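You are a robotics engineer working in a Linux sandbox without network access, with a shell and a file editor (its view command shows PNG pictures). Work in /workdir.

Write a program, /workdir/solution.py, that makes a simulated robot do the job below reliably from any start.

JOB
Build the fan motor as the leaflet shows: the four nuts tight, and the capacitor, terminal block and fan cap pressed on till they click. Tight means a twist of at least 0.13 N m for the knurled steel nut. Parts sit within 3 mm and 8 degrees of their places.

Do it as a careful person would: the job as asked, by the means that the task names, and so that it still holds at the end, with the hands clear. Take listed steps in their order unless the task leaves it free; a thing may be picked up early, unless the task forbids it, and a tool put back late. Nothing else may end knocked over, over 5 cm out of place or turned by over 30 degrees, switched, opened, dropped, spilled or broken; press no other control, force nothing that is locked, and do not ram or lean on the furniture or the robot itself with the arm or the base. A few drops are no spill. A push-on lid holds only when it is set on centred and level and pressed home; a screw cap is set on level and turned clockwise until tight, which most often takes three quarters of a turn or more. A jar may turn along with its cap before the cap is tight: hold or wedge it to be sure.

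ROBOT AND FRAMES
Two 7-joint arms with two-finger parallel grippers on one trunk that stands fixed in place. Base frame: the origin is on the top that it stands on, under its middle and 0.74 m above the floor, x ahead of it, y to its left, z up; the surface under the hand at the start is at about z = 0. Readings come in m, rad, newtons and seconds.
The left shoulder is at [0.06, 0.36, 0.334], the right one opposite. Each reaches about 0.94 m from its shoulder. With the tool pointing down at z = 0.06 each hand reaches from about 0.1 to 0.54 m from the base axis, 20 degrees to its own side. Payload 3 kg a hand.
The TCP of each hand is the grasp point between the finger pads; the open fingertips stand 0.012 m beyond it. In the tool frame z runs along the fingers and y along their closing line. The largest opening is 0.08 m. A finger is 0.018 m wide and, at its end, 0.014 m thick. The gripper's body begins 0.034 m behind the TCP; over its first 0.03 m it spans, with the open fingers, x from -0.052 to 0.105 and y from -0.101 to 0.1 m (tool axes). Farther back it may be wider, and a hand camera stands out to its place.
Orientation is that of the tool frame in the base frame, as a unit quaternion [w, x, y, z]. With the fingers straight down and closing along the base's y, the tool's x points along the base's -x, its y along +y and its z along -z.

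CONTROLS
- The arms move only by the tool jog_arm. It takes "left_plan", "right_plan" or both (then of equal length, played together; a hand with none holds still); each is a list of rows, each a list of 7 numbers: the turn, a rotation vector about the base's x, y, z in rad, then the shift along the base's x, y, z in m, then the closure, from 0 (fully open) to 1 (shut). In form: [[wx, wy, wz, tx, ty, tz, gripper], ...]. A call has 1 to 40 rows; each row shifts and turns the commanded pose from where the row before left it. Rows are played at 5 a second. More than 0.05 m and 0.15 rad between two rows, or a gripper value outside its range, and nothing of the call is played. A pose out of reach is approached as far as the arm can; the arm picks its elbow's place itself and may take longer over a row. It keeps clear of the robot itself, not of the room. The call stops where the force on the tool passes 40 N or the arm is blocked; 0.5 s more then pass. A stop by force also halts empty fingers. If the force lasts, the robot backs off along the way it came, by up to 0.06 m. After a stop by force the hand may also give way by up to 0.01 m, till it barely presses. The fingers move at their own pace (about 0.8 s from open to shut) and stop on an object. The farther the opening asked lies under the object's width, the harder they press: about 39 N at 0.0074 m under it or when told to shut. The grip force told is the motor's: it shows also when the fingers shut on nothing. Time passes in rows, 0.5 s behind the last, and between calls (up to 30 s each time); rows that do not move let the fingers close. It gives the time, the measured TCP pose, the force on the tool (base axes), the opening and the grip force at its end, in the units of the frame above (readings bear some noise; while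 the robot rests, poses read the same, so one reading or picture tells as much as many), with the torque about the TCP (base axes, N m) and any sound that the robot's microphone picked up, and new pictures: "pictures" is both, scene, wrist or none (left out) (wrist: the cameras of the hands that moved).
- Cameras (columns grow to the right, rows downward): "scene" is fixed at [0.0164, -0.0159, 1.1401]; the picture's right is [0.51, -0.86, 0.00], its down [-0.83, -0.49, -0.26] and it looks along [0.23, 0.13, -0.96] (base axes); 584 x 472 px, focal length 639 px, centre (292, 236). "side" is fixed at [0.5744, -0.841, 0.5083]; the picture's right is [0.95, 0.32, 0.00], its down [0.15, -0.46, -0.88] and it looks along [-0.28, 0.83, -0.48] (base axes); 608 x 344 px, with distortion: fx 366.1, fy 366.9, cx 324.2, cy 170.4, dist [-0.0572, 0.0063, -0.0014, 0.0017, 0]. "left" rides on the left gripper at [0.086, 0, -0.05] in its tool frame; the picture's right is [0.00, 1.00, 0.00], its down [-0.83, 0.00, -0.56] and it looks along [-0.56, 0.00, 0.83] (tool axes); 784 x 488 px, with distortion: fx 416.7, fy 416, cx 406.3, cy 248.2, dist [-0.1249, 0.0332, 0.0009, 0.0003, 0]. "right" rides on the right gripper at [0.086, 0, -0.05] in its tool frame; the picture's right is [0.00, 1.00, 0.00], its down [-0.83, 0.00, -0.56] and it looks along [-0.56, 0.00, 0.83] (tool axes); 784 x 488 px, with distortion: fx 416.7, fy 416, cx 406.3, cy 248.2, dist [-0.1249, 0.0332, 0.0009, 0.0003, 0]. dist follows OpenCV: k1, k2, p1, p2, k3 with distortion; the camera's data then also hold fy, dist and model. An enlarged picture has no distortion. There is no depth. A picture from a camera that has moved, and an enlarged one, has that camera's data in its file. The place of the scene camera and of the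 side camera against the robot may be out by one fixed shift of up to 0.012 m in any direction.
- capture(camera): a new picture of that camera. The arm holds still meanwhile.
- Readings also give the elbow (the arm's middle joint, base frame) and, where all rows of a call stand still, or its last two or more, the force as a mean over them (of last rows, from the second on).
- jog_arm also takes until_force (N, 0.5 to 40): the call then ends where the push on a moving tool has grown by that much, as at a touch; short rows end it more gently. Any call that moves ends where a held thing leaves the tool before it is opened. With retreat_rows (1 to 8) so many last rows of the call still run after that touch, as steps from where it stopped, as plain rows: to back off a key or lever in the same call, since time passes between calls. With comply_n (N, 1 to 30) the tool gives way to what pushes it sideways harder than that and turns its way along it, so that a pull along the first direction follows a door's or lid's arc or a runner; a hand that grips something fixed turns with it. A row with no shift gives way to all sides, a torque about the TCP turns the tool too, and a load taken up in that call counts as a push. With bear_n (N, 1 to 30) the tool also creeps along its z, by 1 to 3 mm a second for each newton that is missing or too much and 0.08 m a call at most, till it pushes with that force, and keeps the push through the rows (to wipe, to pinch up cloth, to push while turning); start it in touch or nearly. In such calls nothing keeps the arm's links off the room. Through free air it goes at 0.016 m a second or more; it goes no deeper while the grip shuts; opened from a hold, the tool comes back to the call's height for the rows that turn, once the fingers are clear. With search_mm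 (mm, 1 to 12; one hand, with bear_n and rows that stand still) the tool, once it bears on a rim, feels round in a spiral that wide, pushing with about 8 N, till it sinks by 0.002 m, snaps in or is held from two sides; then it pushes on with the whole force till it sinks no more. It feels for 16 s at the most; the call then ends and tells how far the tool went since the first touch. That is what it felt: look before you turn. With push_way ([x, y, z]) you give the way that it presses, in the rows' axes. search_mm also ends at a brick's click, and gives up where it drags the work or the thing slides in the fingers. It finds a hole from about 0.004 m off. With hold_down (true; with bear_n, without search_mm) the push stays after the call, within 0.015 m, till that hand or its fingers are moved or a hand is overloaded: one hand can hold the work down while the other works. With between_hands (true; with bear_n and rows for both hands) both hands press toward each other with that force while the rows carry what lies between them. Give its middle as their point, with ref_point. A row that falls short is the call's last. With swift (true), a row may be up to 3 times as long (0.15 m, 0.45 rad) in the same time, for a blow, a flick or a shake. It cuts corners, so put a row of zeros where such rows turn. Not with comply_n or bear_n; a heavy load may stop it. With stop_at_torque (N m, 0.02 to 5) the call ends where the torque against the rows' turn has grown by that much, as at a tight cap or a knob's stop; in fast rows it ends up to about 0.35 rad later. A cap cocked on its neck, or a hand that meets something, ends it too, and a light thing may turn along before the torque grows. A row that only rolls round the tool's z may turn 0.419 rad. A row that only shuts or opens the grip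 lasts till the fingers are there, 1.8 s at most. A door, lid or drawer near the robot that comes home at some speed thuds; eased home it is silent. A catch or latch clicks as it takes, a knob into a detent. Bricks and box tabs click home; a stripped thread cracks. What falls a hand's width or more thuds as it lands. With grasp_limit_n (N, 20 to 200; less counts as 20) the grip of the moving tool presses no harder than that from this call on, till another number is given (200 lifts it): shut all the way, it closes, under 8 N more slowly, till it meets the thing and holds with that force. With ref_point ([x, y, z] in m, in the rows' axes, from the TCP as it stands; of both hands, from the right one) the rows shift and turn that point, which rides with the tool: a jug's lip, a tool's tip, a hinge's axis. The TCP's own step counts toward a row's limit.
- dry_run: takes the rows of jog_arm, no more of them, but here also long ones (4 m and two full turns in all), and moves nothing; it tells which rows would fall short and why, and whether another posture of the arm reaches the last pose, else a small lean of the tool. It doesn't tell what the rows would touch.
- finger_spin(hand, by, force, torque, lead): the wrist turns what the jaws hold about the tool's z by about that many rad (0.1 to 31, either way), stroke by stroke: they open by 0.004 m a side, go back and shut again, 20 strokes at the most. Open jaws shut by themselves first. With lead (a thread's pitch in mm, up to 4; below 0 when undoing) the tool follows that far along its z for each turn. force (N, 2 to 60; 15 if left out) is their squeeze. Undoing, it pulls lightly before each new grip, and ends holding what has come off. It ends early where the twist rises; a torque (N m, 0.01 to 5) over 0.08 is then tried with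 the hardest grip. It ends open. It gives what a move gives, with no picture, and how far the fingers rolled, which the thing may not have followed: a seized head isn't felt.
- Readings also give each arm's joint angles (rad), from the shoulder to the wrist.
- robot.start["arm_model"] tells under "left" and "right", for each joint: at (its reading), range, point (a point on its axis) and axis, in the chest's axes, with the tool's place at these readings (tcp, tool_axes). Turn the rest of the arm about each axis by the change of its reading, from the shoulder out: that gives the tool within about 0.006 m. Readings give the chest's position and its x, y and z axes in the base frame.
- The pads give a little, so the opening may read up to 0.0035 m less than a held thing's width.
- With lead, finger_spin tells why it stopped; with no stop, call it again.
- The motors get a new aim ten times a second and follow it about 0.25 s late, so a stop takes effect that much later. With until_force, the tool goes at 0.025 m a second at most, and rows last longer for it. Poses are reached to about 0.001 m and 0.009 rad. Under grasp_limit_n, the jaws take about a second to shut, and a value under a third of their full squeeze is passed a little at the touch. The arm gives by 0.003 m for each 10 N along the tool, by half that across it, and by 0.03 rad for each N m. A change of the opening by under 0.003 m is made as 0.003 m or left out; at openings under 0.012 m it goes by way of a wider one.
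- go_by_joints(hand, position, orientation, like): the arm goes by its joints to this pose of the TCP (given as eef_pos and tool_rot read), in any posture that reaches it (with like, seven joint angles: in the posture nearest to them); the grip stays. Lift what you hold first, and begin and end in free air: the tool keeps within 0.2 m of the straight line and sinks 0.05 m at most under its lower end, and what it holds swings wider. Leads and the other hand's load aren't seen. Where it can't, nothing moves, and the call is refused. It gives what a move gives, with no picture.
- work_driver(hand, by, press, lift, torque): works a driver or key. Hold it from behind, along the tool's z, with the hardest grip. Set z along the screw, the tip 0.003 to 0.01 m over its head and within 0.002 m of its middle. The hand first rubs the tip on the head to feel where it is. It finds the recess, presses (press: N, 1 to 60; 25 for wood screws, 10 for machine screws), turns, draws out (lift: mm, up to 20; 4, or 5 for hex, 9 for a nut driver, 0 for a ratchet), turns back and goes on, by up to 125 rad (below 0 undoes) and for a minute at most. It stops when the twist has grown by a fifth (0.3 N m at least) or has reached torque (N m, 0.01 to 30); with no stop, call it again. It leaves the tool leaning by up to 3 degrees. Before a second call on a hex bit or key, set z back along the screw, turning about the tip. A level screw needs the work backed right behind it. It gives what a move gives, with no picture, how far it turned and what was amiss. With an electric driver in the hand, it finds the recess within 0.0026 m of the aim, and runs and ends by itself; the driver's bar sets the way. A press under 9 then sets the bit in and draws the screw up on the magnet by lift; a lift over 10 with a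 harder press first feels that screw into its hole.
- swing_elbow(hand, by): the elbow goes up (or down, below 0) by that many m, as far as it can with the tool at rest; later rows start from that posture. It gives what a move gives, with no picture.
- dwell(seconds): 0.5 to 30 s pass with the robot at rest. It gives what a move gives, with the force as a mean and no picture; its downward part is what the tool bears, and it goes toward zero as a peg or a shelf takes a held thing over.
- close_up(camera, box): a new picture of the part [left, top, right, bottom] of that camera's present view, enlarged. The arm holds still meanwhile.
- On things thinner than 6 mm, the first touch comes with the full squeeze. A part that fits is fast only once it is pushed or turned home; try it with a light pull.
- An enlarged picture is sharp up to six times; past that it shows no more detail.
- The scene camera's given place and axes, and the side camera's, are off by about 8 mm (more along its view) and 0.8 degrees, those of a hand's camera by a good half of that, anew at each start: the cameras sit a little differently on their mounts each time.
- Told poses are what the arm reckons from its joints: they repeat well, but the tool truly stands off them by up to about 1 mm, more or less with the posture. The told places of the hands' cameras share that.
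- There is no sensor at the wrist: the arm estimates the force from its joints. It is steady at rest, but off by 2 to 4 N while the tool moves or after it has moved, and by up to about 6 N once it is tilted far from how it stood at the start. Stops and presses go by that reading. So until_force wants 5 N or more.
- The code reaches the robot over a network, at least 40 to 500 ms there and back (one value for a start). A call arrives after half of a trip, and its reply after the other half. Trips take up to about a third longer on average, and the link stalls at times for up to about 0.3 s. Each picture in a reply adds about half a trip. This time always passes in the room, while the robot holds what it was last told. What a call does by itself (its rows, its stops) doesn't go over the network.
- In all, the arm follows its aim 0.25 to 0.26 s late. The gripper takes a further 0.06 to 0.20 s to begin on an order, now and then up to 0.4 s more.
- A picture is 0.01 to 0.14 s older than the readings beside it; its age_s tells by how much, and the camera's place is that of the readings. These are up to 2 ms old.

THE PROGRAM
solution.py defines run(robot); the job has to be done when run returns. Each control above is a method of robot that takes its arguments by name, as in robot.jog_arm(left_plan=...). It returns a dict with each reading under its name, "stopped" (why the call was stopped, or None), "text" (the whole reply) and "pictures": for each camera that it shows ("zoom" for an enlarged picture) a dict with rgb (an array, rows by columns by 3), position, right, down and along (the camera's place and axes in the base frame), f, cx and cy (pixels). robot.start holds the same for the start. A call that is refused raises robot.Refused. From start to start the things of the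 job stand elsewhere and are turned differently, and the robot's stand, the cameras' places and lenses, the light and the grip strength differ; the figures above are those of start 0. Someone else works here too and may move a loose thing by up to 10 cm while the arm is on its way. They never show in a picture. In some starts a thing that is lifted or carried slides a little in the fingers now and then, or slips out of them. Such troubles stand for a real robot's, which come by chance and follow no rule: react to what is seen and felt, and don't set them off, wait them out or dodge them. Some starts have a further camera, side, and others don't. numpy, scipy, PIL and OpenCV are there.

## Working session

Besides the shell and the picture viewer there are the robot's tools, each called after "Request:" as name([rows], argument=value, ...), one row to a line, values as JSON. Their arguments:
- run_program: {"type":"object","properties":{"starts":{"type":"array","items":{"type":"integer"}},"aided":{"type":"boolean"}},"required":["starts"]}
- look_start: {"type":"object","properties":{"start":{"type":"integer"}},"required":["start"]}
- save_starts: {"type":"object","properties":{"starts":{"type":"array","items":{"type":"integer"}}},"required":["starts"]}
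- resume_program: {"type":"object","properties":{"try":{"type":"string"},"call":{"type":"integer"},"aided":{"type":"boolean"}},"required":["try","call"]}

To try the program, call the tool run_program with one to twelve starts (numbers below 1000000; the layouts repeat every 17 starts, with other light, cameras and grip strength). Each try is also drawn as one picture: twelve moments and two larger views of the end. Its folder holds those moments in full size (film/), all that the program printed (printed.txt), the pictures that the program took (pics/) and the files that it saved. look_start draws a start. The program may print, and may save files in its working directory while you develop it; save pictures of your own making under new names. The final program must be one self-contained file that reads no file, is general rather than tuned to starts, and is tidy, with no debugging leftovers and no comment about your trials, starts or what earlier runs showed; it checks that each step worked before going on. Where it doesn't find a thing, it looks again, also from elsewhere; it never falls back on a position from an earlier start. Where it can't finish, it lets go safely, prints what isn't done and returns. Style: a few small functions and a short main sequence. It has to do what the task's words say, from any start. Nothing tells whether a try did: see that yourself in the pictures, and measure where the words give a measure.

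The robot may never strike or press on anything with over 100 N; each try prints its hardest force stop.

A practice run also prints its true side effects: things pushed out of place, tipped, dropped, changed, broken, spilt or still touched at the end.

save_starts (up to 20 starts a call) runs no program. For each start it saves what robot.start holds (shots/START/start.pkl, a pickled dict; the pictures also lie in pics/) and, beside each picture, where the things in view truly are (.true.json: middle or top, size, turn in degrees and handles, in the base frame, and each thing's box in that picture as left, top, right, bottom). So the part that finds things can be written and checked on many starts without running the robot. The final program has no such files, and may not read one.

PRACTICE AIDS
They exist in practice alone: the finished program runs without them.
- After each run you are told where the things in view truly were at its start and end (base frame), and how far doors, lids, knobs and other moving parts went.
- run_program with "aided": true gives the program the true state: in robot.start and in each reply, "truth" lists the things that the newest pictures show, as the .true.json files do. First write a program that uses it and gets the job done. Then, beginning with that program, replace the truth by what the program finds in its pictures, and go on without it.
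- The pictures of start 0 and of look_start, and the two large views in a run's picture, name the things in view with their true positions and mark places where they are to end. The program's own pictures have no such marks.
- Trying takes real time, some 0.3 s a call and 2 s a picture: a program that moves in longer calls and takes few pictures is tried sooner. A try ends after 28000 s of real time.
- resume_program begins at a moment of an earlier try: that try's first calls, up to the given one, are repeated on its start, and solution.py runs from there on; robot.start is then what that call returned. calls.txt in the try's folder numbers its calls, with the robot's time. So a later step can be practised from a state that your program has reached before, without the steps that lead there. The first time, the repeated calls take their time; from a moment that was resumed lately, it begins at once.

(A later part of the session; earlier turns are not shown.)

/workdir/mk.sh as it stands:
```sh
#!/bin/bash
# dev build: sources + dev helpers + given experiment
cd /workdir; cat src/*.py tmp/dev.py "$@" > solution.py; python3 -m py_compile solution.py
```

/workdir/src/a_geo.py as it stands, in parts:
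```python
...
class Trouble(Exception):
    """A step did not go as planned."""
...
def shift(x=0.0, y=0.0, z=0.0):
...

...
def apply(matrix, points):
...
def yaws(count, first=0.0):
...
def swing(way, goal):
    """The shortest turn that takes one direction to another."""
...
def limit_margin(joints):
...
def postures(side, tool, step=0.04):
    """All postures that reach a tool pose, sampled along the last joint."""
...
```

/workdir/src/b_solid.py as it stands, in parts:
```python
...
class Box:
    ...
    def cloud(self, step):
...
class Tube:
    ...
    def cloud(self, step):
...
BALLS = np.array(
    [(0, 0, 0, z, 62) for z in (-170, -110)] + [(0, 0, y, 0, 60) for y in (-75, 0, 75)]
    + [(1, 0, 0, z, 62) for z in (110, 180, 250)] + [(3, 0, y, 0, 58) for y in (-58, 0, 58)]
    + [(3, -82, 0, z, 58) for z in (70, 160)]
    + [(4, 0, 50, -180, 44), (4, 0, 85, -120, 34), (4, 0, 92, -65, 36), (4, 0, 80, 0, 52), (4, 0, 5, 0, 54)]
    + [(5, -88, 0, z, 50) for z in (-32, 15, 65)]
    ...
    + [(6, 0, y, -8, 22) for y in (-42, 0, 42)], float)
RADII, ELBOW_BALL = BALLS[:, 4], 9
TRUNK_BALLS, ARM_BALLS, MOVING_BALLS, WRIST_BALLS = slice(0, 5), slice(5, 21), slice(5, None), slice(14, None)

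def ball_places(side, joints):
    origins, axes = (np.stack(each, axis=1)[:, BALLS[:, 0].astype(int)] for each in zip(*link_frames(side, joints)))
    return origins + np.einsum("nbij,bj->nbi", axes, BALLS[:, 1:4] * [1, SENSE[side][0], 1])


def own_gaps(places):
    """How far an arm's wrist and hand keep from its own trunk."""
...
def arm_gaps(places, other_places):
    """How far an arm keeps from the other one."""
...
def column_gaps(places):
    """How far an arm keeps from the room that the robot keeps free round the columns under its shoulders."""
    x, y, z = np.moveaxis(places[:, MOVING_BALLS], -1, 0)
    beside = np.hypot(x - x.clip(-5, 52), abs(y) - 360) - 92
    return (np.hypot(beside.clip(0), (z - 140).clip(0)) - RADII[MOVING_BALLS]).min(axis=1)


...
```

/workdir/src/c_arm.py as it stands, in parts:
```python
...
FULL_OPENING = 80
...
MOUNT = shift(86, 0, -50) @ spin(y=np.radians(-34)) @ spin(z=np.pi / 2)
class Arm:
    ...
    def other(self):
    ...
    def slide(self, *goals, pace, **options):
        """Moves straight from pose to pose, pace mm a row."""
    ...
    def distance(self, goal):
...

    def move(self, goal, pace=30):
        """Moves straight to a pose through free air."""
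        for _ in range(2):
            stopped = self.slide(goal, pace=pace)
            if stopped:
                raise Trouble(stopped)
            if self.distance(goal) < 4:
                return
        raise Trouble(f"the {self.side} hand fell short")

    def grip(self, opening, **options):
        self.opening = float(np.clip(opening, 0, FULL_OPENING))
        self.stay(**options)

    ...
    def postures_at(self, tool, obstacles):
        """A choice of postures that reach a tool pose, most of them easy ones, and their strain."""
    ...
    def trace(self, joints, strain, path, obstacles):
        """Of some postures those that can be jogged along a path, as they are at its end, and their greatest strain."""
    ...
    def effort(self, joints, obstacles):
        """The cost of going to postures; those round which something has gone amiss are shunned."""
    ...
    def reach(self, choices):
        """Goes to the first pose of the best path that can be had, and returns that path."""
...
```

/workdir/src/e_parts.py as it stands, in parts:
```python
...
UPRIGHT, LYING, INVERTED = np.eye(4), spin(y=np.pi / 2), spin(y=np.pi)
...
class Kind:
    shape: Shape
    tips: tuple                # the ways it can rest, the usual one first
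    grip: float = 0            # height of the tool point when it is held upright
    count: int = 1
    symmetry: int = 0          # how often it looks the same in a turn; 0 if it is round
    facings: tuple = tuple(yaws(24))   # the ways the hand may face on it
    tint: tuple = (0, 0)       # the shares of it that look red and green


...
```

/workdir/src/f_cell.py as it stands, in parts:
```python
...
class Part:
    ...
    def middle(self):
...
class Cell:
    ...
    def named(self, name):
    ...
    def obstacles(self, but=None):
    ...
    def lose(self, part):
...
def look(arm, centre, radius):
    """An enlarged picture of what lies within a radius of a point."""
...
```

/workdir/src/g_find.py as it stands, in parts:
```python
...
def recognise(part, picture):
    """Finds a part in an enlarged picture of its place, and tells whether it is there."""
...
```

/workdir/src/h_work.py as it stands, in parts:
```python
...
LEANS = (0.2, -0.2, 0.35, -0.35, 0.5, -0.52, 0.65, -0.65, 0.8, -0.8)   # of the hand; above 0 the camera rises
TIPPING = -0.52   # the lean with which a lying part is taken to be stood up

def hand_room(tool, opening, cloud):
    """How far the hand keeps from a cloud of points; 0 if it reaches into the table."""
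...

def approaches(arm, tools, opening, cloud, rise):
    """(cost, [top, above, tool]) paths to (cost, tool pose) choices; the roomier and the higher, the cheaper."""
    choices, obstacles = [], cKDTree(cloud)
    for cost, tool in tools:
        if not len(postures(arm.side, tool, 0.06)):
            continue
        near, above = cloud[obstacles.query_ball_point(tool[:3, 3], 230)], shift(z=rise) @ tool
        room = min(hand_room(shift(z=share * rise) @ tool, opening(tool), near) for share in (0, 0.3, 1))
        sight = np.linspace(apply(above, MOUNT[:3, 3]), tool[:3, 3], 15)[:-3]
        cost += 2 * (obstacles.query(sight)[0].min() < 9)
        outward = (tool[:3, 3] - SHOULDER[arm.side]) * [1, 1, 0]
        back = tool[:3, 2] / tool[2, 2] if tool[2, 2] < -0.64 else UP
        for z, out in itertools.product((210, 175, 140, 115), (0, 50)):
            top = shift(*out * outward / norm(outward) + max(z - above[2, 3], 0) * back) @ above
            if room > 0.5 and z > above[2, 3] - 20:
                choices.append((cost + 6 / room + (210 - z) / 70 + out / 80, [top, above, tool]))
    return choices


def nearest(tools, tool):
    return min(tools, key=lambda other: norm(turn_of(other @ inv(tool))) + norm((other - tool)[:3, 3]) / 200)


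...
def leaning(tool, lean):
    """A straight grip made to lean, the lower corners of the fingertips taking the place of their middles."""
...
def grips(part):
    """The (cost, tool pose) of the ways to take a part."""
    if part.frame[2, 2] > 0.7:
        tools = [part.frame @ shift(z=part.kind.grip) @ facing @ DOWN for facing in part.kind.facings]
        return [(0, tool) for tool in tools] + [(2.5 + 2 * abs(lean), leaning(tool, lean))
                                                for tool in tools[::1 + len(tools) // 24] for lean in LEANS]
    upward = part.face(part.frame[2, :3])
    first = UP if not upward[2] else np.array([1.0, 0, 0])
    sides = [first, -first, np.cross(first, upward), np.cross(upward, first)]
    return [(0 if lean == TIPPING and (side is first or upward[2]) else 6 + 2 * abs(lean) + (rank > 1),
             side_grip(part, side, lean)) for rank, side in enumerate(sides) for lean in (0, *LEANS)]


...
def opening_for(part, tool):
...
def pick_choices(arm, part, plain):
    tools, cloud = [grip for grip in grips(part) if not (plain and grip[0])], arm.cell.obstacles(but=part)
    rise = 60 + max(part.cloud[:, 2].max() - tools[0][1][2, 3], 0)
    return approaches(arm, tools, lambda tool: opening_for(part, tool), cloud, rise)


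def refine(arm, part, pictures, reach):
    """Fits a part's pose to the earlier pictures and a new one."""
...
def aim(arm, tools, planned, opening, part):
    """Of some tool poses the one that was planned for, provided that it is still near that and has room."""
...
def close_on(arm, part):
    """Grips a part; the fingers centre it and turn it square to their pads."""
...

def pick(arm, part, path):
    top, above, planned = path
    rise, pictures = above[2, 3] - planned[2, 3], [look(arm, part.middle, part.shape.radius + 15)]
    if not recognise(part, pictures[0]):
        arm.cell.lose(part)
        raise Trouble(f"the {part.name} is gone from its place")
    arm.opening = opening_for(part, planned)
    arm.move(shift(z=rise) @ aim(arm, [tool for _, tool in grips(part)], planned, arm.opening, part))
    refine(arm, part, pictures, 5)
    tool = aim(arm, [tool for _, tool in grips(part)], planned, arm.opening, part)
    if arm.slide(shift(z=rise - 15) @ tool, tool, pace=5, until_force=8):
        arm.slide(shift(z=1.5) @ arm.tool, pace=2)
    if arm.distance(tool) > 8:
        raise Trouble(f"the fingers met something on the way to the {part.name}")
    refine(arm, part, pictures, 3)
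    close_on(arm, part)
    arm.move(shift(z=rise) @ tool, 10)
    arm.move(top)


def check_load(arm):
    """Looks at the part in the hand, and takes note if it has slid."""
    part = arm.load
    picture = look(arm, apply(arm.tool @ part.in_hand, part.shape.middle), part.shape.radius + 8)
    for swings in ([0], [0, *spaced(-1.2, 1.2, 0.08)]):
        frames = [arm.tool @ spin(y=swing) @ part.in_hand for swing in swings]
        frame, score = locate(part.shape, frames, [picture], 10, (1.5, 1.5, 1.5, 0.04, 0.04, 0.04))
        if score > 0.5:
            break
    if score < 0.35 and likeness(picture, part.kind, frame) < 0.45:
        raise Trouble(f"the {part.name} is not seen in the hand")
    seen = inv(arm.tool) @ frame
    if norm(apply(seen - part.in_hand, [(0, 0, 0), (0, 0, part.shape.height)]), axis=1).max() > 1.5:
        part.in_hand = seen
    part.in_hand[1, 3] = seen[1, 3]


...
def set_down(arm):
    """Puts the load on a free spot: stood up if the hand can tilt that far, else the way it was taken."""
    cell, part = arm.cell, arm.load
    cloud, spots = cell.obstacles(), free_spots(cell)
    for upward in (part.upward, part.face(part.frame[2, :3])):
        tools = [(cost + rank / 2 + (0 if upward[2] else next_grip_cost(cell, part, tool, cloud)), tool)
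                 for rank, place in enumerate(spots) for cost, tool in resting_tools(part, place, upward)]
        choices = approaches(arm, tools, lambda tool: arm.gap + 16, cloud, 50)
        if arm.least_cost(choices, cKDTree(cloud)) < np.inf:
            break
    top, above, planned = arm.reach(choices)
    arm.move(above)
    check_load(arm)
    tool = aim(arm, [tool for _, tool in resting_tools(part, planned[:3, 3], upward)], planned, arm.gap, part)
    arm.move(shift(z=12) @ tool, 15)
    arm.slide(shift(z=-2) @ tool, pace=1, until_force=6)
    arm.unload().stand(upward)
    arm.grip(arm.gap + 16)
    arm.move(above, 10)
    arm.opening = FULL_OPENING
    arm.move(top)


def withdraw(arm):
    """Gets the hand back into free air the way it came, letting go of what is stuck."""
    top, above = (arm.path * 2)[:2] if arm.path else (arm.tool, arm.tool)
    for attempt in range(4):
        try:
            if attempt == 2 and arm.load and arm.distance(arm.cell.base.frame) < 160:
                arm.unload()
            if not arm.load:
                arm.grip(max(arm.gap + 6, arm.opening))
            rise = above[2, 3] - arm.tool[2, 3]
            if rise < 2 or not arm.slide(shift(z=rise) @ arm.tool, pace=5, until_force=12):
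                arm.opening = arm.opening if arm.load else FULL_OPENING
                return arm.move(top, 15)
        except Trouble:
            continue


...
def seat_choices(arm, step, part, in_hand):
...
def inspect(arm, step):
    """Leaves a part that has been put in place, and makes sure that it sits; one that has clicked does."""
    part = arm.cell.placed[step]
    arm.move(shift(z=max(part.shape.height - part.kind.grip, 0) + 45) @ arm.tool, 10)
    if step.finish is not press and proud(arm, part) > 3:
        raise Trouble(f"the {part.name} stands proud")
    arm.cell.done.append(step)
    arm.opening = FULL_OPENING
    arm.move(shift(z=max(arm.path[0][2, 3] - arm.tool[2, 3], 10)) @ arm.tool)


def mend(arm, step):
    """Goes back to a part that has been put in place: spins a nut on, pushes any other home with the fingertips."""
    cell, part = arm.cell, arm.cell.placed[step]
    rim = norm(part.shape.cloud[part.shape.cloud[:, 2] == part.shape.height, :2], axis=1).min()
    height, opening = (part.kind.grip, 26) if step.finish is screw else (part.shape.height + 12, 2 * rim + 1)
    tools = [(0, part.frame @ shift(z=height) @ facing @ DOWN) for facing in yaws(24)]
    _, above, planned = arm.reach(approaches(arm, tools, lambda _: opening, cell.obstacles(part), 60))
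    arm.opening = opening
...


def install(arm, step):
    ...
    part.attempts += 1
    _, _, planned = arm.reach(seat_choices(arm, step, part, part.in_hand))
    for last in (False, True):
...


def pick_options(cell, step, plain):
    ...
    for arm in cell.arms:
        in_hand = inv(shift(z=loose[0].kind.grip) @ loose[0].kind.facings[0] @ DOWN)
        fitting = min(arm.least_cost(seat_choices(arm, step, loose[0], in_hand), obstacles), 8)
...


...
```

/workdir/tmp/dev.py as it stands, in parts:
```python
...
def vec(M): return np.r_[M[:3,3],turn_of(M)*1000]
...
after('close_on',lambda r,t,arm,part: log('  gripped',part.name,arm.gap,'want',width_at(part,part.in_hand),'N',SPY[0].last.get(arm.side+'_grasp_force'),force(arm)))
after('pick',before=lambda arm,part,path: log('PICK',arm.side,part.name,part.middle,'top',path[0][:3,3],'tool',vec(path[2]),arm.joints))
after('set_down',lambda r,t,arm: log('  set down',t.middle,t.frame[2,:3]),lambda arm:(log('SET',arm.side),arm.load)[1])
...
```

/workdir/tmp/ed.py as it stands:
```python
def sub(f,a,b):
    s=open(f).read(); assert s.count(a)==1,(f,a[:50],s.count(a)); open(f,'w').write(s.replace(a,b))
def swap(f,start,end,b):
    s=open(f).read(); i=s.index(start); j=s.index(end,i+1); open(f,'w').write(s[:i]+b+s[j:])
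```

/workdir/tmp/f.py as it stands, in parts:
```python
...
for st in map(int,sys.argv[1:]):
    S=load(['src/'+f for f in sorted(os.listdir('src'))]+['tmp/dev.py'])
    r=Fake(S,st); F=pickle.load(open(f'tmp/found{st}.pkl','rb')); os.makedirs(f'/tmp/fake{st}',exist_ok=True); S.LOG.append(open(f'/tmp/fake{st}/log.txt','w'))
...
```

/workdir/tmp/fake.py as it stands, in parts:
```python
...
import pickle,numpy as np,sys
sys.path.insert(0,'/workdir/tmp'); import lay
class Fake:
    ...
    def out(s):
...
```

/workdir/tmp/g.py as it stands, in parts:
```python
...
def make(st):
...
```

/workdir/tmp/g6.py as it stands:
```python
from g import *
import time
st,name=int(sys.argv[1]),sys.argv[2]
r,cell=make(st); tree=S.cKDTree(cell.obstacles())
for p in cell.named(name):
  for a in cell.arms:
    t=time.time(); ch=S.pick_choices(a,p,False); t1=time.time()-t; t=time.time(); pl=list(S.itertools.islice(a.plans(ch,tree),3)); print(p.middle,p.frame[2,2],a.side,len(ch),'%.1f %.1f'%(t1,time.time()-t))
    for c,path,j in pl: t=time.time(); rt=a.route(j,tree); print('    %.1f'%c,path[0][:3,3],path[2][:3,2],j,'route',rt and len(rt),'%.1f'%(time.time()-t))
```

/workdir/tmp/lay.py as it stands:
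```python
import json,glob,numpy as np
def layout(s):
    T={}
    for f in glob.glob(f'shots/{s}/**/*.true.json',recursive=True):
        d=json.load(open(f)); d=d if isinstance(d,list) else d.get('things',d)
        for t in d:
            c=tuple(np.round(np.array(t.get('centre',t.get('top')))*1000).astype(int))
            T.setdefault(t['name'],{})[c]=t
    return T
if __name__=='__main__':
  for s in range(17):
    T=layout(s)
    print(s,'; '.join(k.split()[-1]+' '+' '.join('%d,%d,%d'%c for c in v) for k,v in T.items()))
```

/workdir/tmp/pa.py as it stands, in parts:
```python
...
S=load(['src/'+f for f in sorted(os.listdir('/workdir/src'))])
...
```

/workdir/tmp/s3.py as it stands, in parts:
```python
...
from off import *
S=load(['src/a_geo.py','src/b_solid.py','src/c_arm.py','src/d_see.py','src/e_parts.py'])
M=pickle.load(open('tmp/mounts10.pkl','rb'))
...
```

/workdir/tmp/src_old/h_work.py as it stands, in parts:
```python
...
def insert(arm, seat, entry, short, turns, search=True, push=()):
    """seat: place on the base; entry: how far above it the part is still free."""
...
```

```bash
cd /workdir && cat > tmp/g7.py <<'E'
from g import *
from pa import gaps
st,name,side=int(sys.argv[1]),sys.argv[2],sys.argv[3]
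r,cell=make(st); tree=S.cKDTree(cell.obstacles()); a=[a for a in cell.arms if a.side==side][0]
p=min(cell.named(name),key=lambda p:S.norm((p.middle-S.SHOULDER[side])[:2])); cloud=cell.obstacles(p); near=cloud[S.norm(cloud-p.middle,axis=1)<260]; out=[]
for c,t in S.grips(p):
    j,s=a.postures_at(t,tree)
    if not len(j) or S.hand_room(t,S.opening_for(p,t),near)<=.5: continue
    row=[]
    outward=(t[:3,3]-S.SHOULDER[side])*[1,1,0]; outward/=S.norm(outward)
    for way in (S.UP,t[:3,2]/t[2,2],S.UP+outward):
        jj,ss=j,s; h=0; free=0
        while len(jj) and h<200:
            jj,ss=a.trace(jj,ss,[S.shift(*way*h)@t,S.shift(*way*(h+10))@t],tree); h+=10
            if len(jj) and not free and np.isfinite(a.effort(jj,tree)).any(): free=h
        row.append((h-10,free))
    out.append((c+s.min(),t[:3,2],t[:3,0],row,j[s.argmin()],len(j)))
for o in sorted(out,key=lambda o:o[0])[:14]: print('%.1f'%o[0],*o[1:])
E
export OMP_NUM_THREADS=1; python3 tmp/g7.py 10 stator left; python3 tmp/g7.py 7 cap right
```

```text
2.2 [ 0. -0. -1.] [1.   0.06 0.  ] [(30, 30), (30, 30), (100, 50)] [-0.39  0.21 -0.06  2.91 -2.73 -0.03 -0.8 ] 17
2.2 [ 0. -0. -1.] [0.95 0.32 0.  ] [(30, 30), (30, 30), (100, 50)] [-0.08  0.21  0.06  2.91  2.72 -0.03  0.72] 17
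2.3 [ 0. -0. -1.] [0.83 0.55 0.  ] [(30, 30), (30, 30), (100, 50)] [-0.09  0.21  0.06  2.91  2.73 -0.03  0.96] 17
3.3 [ 0. -0. -1.] [ 0.98 -0.2   0.  ] [(30, 30), (30, 30), (100, 40)] [-0.4   0.21 -0.06  2.91 -2.72 -0.03 -1.08] 17
4.8 [-0.19  0.04 -0.98] [ 0.96 -0.2  -0.2 ] [(80, 30), (80, 30), (60, 40)] [-0.22  0.33  0.25  2.81  2.64 -0.24  0.32] 24
4.8 [-0.19 -0.06 -0.98] [ 0.93  0.31 -0.2 ] [(80, 30), (70, 30), (60, 0)] [ 0.03  0.35 -0.46  2.8  -2.6  -0.26 -0.64] 23
5.1 [-0.59  0.12 -0.8 ] [ 0.78 -0.16 -0.61] [(10, 0), (190, 50), (190, 50)] [-0.13  0.11  0.    3.   -0.31  0.69 -3.16] 8
5.4 [-0.34  0.07 -0.94] [ 0.92 -0.19 -0.34] [(50, 0), (40, 0), (30, 0)] [-0.25  0.44  0.27  2.7   2.68 -0.4   0.28] 23
5.4 [-0.23 -0.26 -0.94] [ 0.62  0.7  -0.34] [(50, 0), (40, 0), (30, 0)] [-0.37  0.43 -0.19  2.71 -2.66 -0.39 -0.2 ] 17
5.5 [-0.33 -0.11 -0.94] [ 0.89  0.3  -0.34] [(40, 0), (30, 0), (20, 0)] [ 0.06  0.47 -0.43  2.68 -2.7  -0.42 -0.48] 22
8.3 [-0.13 -0.15 -0.98] [ 0.65  0.73 -0.2 ] [(80, 40), (80, 50), (60, 50)] [-0.39  0.32 -0.16  2.81 -2.64 -0.23 -0.2 ] 22
9.7 [ 0. -0. -1.] [0.66 0.75 0.  ] [(30, 0), (30, 0), (100, 50)] [-0.08  0.21  0.06  2.91  2.72 -0.03  1.24] 17
10.8 [-0.37  0.33 -0.87] [ 0.65 -0.58 -0.5 ] [(30, 0), (20, 0), (10, 0)] [ 0.27  0.54  0.    2.65  2.66 -0.48  0.04] 18
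11.4 [-0.36  0.32 -0.88] [-0.66  0.58  0.48] [(30, 0), (20, 0), (20, 0)] [ 0.28  0.52 -0.02  2.66  2.67 -0.46 -3.12] 16
```

```bash
cd /workdir && python3 - <<'E'
import sys; sys.path.insert(0,'/workdir/tmp')
from ed import *
f='src/b_solid.py'
sub(f,'''places[:, MOVING_BALLS], -1, 0)''','''places[:, BULKY_BALLS], -1, 0)''')
sub(f,'''- RADII[MOVING_BALLS]).min''','''- RADII[BULKY_BALLS]).min''')
swap(f,'RADII, ELBOW_BALL','def ball_places','''RADII, ELBOW_BALL, TRUNK_BALLS, ARM_BALLS = BALLS[:, 4], 9, slice(0, 5), slice(5, 21)
BULKY_BALLS, MOVING_BALLS, WRIST_BALLS = slice(5, -3), slice(5, None), slice(14, None)


''')
f='src/c_arm.py'
swap(f,'    def move(','    def grip(','''    def move(self, *goals, pace=30):
        """Moves straight from pose to pose through free air."""
        for poses in (goals, goals[-1:]):
            stopped = self.slide(*poses, pace=pace)
            if stopped:
                raise Trouble(stopped)
            if self.distance(goals[-1]) < 4:
                return
        raise Trouble(f"the {self.side} hand fell short")

''')
f='src/h_work.py'
swap(f,'def approaches(','def nearest(','''def ways_out(arm, tool, rise, slanting):
    """(cost, [top, above, clear]) ways from a tool pose: straight up till clear, on to above, and on to free air."""
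    outward, ahead = (way / norm(way) for way in np.array([tool[:3, 3] - SHOULDER[arm.side], tool[:3, 0]]) * [1, 1, 0])
    legs = [(0, [shift(z=rise) @ tool] * 2, tool[:3, 2] / tool[2, 2] if tool[2, 2] < -0.64 else UP)]
    if slanting and abs(outward @ ahead) > 0.5:
        slant = UP + 0.8 * np.sign(outward @ ahead) * ahead
        legs.append((1, [shift(*(rise - 8) * slant + 8 * UP) @ tool, shift(z=8) @ tool], slant))
    for cost, (above, clear), back in legs:
        for z, out in itertools.product((210, 175, 140, 115), (0, 50)):
            if z > above[2, 3] - 20:
                top = shift(*out * outward + max(z - above[2, 3], 0) * back) @ above
                yield cost + (210 - z) / 70 + out / 80, [top, above, clear]


def approaches(arm, tools, opening, cloud, rise, slanting=False):
    """(cost, [top, above, clear, tool]) paths to (cost, tool pose) choices; the roomier and higher, the cheaper."""
    choices, obstacles, costs = [], cKDTree(cloud), {}
    for cost, tool in tools:
        if len(postures(arm.side, tool, 0.06)):
            near = cloud[obstacles.query_ball_point(tool[:3, 3], 260)]
            for extra, (top, above, clear) in ways_out(arm, tool, rise, slanting):
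                if id(above) not in costs:
                    room = min(hand_room(at, opening(tool), near) for at in (tool, 0.7 * tool + 0.3 * above, above))
                    sight = np.linspace(apply(above, MOUNT[:3, 3]), tool[:3, 3], 15)[:-3]
                    blind = obstacles.query(sight)[0].min() < 9
                    costs[id(above)] = 6 / room + 2 * blind if room > 0.5 else np.inf
                choices.append((cost + extra + costs[id(above)], [top, above, clear, tool]))
    return choices


''')
sub(f,'''lambda tool: opening_for(part, tool), cloud, rise)''','''lambda tool: opening_for(part, tool), cloud, rise, not plain and part.name != "rotor")''')
swap(f,'def pick(','def check_load','''def pick(arm, part, path):
    top, above, clear, planned = path
    above, clear = (shift(*(stop - planned)[:3, 3]) for stop in (above, clear))
    pictures = [look(arm, part.middle, part.shape.radius + 15)]
    if not recognise(part, pictures[0]):
        arm.cell.lose(part)
        raise Trouble(f"the {part.name} is gone from its place")
    arm.opening = opening_for(part, planned)
    arm.move(above @ aim(arm, [tool for _, tool in grips(part)], planned, arm.opening, part))
    refine(arm, part, pictures, 5)
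    tool = aim(arm, [tool for _, tool in grips(part)], planned, arm.opening, part)
    if arm.slide(above @ tool, clear @ tool, tool, pace=5, until_force=8):
        arm.slide(shift(z=1.5) @ arm.tool, pace=2)
    if arm.distance(tool) > 8:
        raise Trouble(f"the fingers met something on the way to the {part.name}")
    refine(arm, part, pictures, 3)
    close_on(arm, part)
    arm.move(clear @ tool, above @ tool, pace=10)
    arm.move(top)


''')
sub(f,'''    top, above, planned = arm.reach(choices)''','''    top, above, _, planned = arm.reach(choices)''')
sub(f,'''shift(z=12) @ tool, 15)''','''shift(z=12) @ tool, pace=15)''')
sub(f,'''arm.move(above, 10)''','''arm.move(above, pace=10)''')
sub(f,'''    top, above = (arm.path * 2)[:2] if arm.path else (arm.tool, arm.tool)
''','''    top, above, clear = (3 * (arm.path or [arm.tool]))[:3]
''')
sub(f,'''            rise = above[2, 3] - arm.tool[2, 3]
            if rise < 2 or not arm.slide(shift(z=rise) @ arm.tool, pace=5, until_force=12):
                arm.opening = arm.opening if arm.load else FULL_OPENING
                return arm.move(top, 15)
''','''            rise = clear[2, 3] - arm.tool[2, 3]
            if rise < 2 or not arm.slide(shift(z=rise) @ arm.tool, pace=5, until_force=12):
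                arm.move(*[above][:int(arm.tool[2, 3] < above[2, 3] - 5)], top, pace=15)
                return arm.load or arm.grip(FULL_OPENING)
''')
sub(f,'''+ 45) @ arm.tool, 10)''','''+ 45) @ arm.tool, pace=10)''')
sub(f,'''    _, above, planned = arm.reach(approaches''','''    _, above, _, planned = arm.reach(approaches''')
sub(f,'''    _, _, planned = arm.reach(seat_choices(arm, step, part, part.in_hand))''','''    planned = arm.reach(seat_choices(arm, step, part, part.in_hand))[-1]''')
sub('tmp/dev.py','''vec(path[2]),arm.joints''','''vec(path[-1]),'slant',(path[1]-path[2])[:3,3],arm.joints''')
E
sed -i 's/path\[2\]\[:3,2\]/path[-1][:3,2],(path[1]-path[2])[:3,3]/' tmp/g6.py; export OMP_NUM_THREADS=1; python3 tmp/g6.py 10 stator & python3 tmp/g6.py 7 cap; wait; python3 tmp/g7.py 7 cap right
```

```text
[ 174.89 -375.7     9.07] 1.0 left 1424 1.2 0.1
    15.8 [ 258.54 -327.4   210.  ] [-0.52 -0.3  -0.8 ] [0. 0. 0.] [ 0.29  1.13  1.21  1.58 -0.46  0.92 -1.23] route 2 0.1
    16.3 [ 235.5  -340.71  175.  ] [-0.52 -0.3  -0.8 ] [0. 0. 0.] [ 0.35  1.17  1.17  1.57 -0.48  0.86 -1.21] route 2 0.1
    16.5 [ 266.27 -376.8   210.  ] [-0.52 -0.3  -0.8 ] [0. 0. 0.] [ 0.47  1.2   1.17  1.29 -0.45  1.02 -1.25] route 1 0.0
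[ 174.89 -375.7     9.07] 1.0 right 1536 1.2 0.0
[217.02 398.66  22.86] 0.9999999999999999 left 1632 1.1 0.4
    11.6 [343.42 372.83 210.  ] [-0.59  0.12 -0.8 ] [47.03 -9.61 60.  ] [ 2.34  0.29 -2.3   2.61  0.06  1.36 -3.43] route 2 0.1
    12.1 [315.98 378.43 175.  ] [-0.59  0.12 -0.8 ] [47.03 -9.61 60.  ] [ 2.34  0.28 -2.3   2.72  0.06  1.25 -3.43] route 3 0.1
    12.2 [391.97 384.77 210.  ] [-0.59  0.12 -0.8 ] [47.03 -9.61 60.  ] [ 2.26  0.09 -2.27  2.46 -0.07  1.38 -3.34] route 1 0.0
[217.02 398.66  22.86] 0.9999999999999999 right 1248 0.8 0.1
    13.1 [218.72 398.31 115.  ] [-0.49  0.1  -0.87] [0. 0. 0.] [ 1.02  1.12  0.44  0.99  0.13  1.15 -1.77] route 2 0.1
    15.5 [244.02 374.72 175.  ] [-0.37  0.33 -0.87] [0. 0. 0.] [ 0.47  1.15  1.1   1.45 -0.62  0.83 -0.93] route 2 0.1
    15.8 [221.69 397.71 115.  ] [-0.59  0.12 -0.8 ] [0. 0. 0.] [ 1.14  1.13  0.15  0.92  0.53  1.26 -1.93] route 6 0.2
15.6 [-0.52 -0.3  -0.8 ] [ 0.69  0.4  -0.61] [(0, 0), (0, 0), (0, 0)] [ 0.26  0.69  0.05  2.59  2.82 -0.53  0.12] 6
```

```bash
cd /workdir && cat > tmp/g8.py <<'E'
from g import *
st,name=int(sys.argv[1]),sys.argv[2]
r,cell=make(st); 
for a in cell.arms:
  p=min(cell.named(name),key=lambda p:S.norm((p.middle-[60,360*np.sign(p.middle[1]),0])[:2])); cloud=cell.obstacles(p); tree=S.cKDTree(cloud); near=cloud[S.norm(cloud-p.middle,axis=1)<260]; out=[]
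  for lean in (-.8,-.7,-.6,-.52,-.45,-.35,.35,.5,.65,.8,.95,1.1):
    for k,f in enumerate(S.yaws(48)):
        t=S.leaning(p.frame@S.shift(z=p.kind.grip)@f@S.DOWN,lean); J=S.postures(a.side,t,.02); J=J[S.limit_margin(J)>.03]
        room=S.hand_room(t,S.opening_for(p,t),near)
        if not len(J) or room<=0: continue
        P=S.ball_places(a.side,J); G=np.c_[S.arm_gaps(P,a.other.parked)-8,S.own_gaps(P),S.column_gaps(P),(tree.query(P[:,5:21])[0]-S.RADII[5:21]).min(1)]; i=G.min(1).argmax()
        out.append((G[i].min(),lean,t[:3,2],G[i].round(),round(room,1),J[i]))
  print(a.side)
  for o in sorted(out,key=lambda o:-o[0])[:9]: print(*o[1:])
E
OMP_NUM_THREADS=1 python3 tmp/g8.py 7 cap
```

```text
left
-0.6 [-0.52 -0.22 -0.83] [ 36. 395.  13.  55.] 6.7 [ 0.59  1.52  1.13  1.29 -0.76  0.88 -1.26]
-0.52 [-0.46 -0.19 -0.87] [ 36. 385.   7.  45.] 2.7 [ 0.56  1.64  1.3   1.27 -1.07  1.01 -1.12]
-0.6 [-0.49 -0.28 -0.83] [ 35. 391.   3.  51.] 4.9 [-2.52 -1.39 -2.16  1.39 -0.58  0.69 -1.2 ]
0.95 [-0.75 -0.31 -0.58] [ 25. 463.   3.  36.] 5.3 [-2.4  -1.31 -2.39  1.27  0.29  0.84  1.22]
0.95 [-0.7  -0.41 -0.58] [ 25. 398.   3.  41.] 7.6 [ 0.48  1.59  1.13  1.39 -0.4   0.67  1.64]
-0.45 [-0.43  0.   -0.9 ] [  3. 421.  18.  41.] 0.1 [-2.44 -1.66 -1.78  1.03 -1.08  1.3  -1.52]
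0.95 [-0.65 -0.5  -0.58] [ 24. 439.   2.  48.] 4.7 [-2.47 -1.26 -2.33  1.5   0.4   0.49  1.26]
0.95 [-0.58 -0.58 -0.58] [ 24. 413.   2.  56.] 2.8 [0.59 1.32 0.91 1.59 0.26 0.3  1.4 ]
-0.52 [-0.43 -0.25 -0.87] [ 16. 403.  -2.  42.] 2.8 [-2.41 -1.26 -2.32  1.39 -0.41  0.66 -1.24]
right
-0.6 [-0.55  0.15 -0.83] [442.  73.  28.  61.] 11.5 [ 0.04  0.68 -0.31  2.6  -2.76 -0.53 -0.4 ]
-0.6 [-0.52  0.22 -0.83] [442.  70.  24.  60.] 10.7 [-0.04  0.67 -0.31  2.61 -2.71 -0.53 -0.4 ]
-0.52 [-0.48  0.13 -0.87] [439.  67.  23.  50.] 5.8 [ 0.31  0.68 -0.63  2.72 -2.38 -0.53 -0.84]
-0.52 [-0.46  0.19 -0.87] [442.  64.  19.  49.] 4.8 [ 0.07  0.63 -0.46  2.7  -2.53 -0.48 -0.62]
-0.45 [-0.43  0.06 -0.9 ] [451.  62.  18.  42.] 0.9 [-0.47  0.58  0.46  2.73  2.6  -0.39  0.66]
-0.45 [-0.43  0.   -0.9 ] [450.  62.  18.  41.] 0.1 [-0.44  0.59  0.52  2.75  2.48 -0.41  0.74]
-0.45 [-0.42  0.11 -0.9 ] [442.  62.  18.  41.] 0.4 [-0.05  0.55 -0.23  2.7  -2.82 -0.37 -0.34]
-0.6 [-0.52 -0.22 -0.83] [354.  60.  13.  55.] 6.7 [ 0.59  0.71 -0.49  2.62 -2.81 -0.5  -0.62]
-0.52 [-0.46 -0.19 -0.87] [343.  54.   7.  45.] 2.7 [ 0.73  0.7  -0.7   2.71 -2.53 -0.45 -0.98]
```

```bash
cd /workdir && python3 - <<'E'
import sys; sys.path.insert(0,'/workdir/tmp')
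from ed import *
f='src/h_work.py'
swap(f,'LEANS =','TIPPING =','''LEANS = (0.2, -0.2, 0.35, -0.35, 0.5, -0.52, -0.6, 0.65, -0.68, 0.8, -0.8)   # of the hand; above 0 the camera rises
''')
sub(f,'''        tools = [part.frame @ shift(z=part.kind.grip) @ facing @ DOWN for facing in part.kind.facings]
        return [(0, tool) for tool in tools] + [(2.5 + 2 * abs(lean), leaning(tool, lean))
                                                for tool in tools[::1 + len(tools) // 24] for lean in LEANS]
''','''        frame = part.frame if part.kind.facings else shift(*part.frame[:3, 3]) @ swing(UP, part.frame[:3, 2])
        tools = [frame @ shift(z=part.kind.grip) @ facing @ DOWN for facing in part.kind.facings or yaws(32)]
        return [(0, tool) for tool in tools] + [(2.5 + 2 * abs(lean), leaning(tool, lean))
                                                for tool in tools for lean in LEANS]
''')
sub(f,'''inv(shift(z=loose[0].kind.grip) @ loose[0].kind.facings[0] @ DOWN)''','''inv(shift(z=loose[0].kind.grip) @ [*loose[0].kind.facings, UPRIGHT][0] @ DOWN)''')
sub('src/e_parts.py','''    facings: tuple = tuple(yaws(24))   # the ways the hand may face on it''','''    facings: tuple = ()        # the ways the hand may face on it, unless any will do''')
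E
(OMP_NUM_THREADS=1 timeout 500 python3 tmp/f.py 10 0 > /tmp/a.txt 2>&1 & OMP_NUM_THREADS=1 timeout 500 python3 tmp/f.py 7 5 > /tmp/b.txt 2>&1; wait); cut -c1-400 /tmp/a.txt /tmp/b.txt
```

```text
10 The fan motor is built.
calls 547 cpu 120 | 
   hops 124 120s
0 The fan motor is built.
calls 500 cpu 235 | 
   hops 107 116s
7 The fan motor is built.
calls 594 cpu 150 | 
   hops 141 150s
5 The fan motor is built.
calls 539 cpu 251 | 
   hops 116 102s
```

```bash
cd /workdir && ./mk.sh && (OMP_NUM_THREADS=1 nohup python3 tmp/f.py 1 2 3 4 6 8 9 11 12 13 15 > /tmp/a.txt 2>&1 &) 
```

```text
(no output)
```

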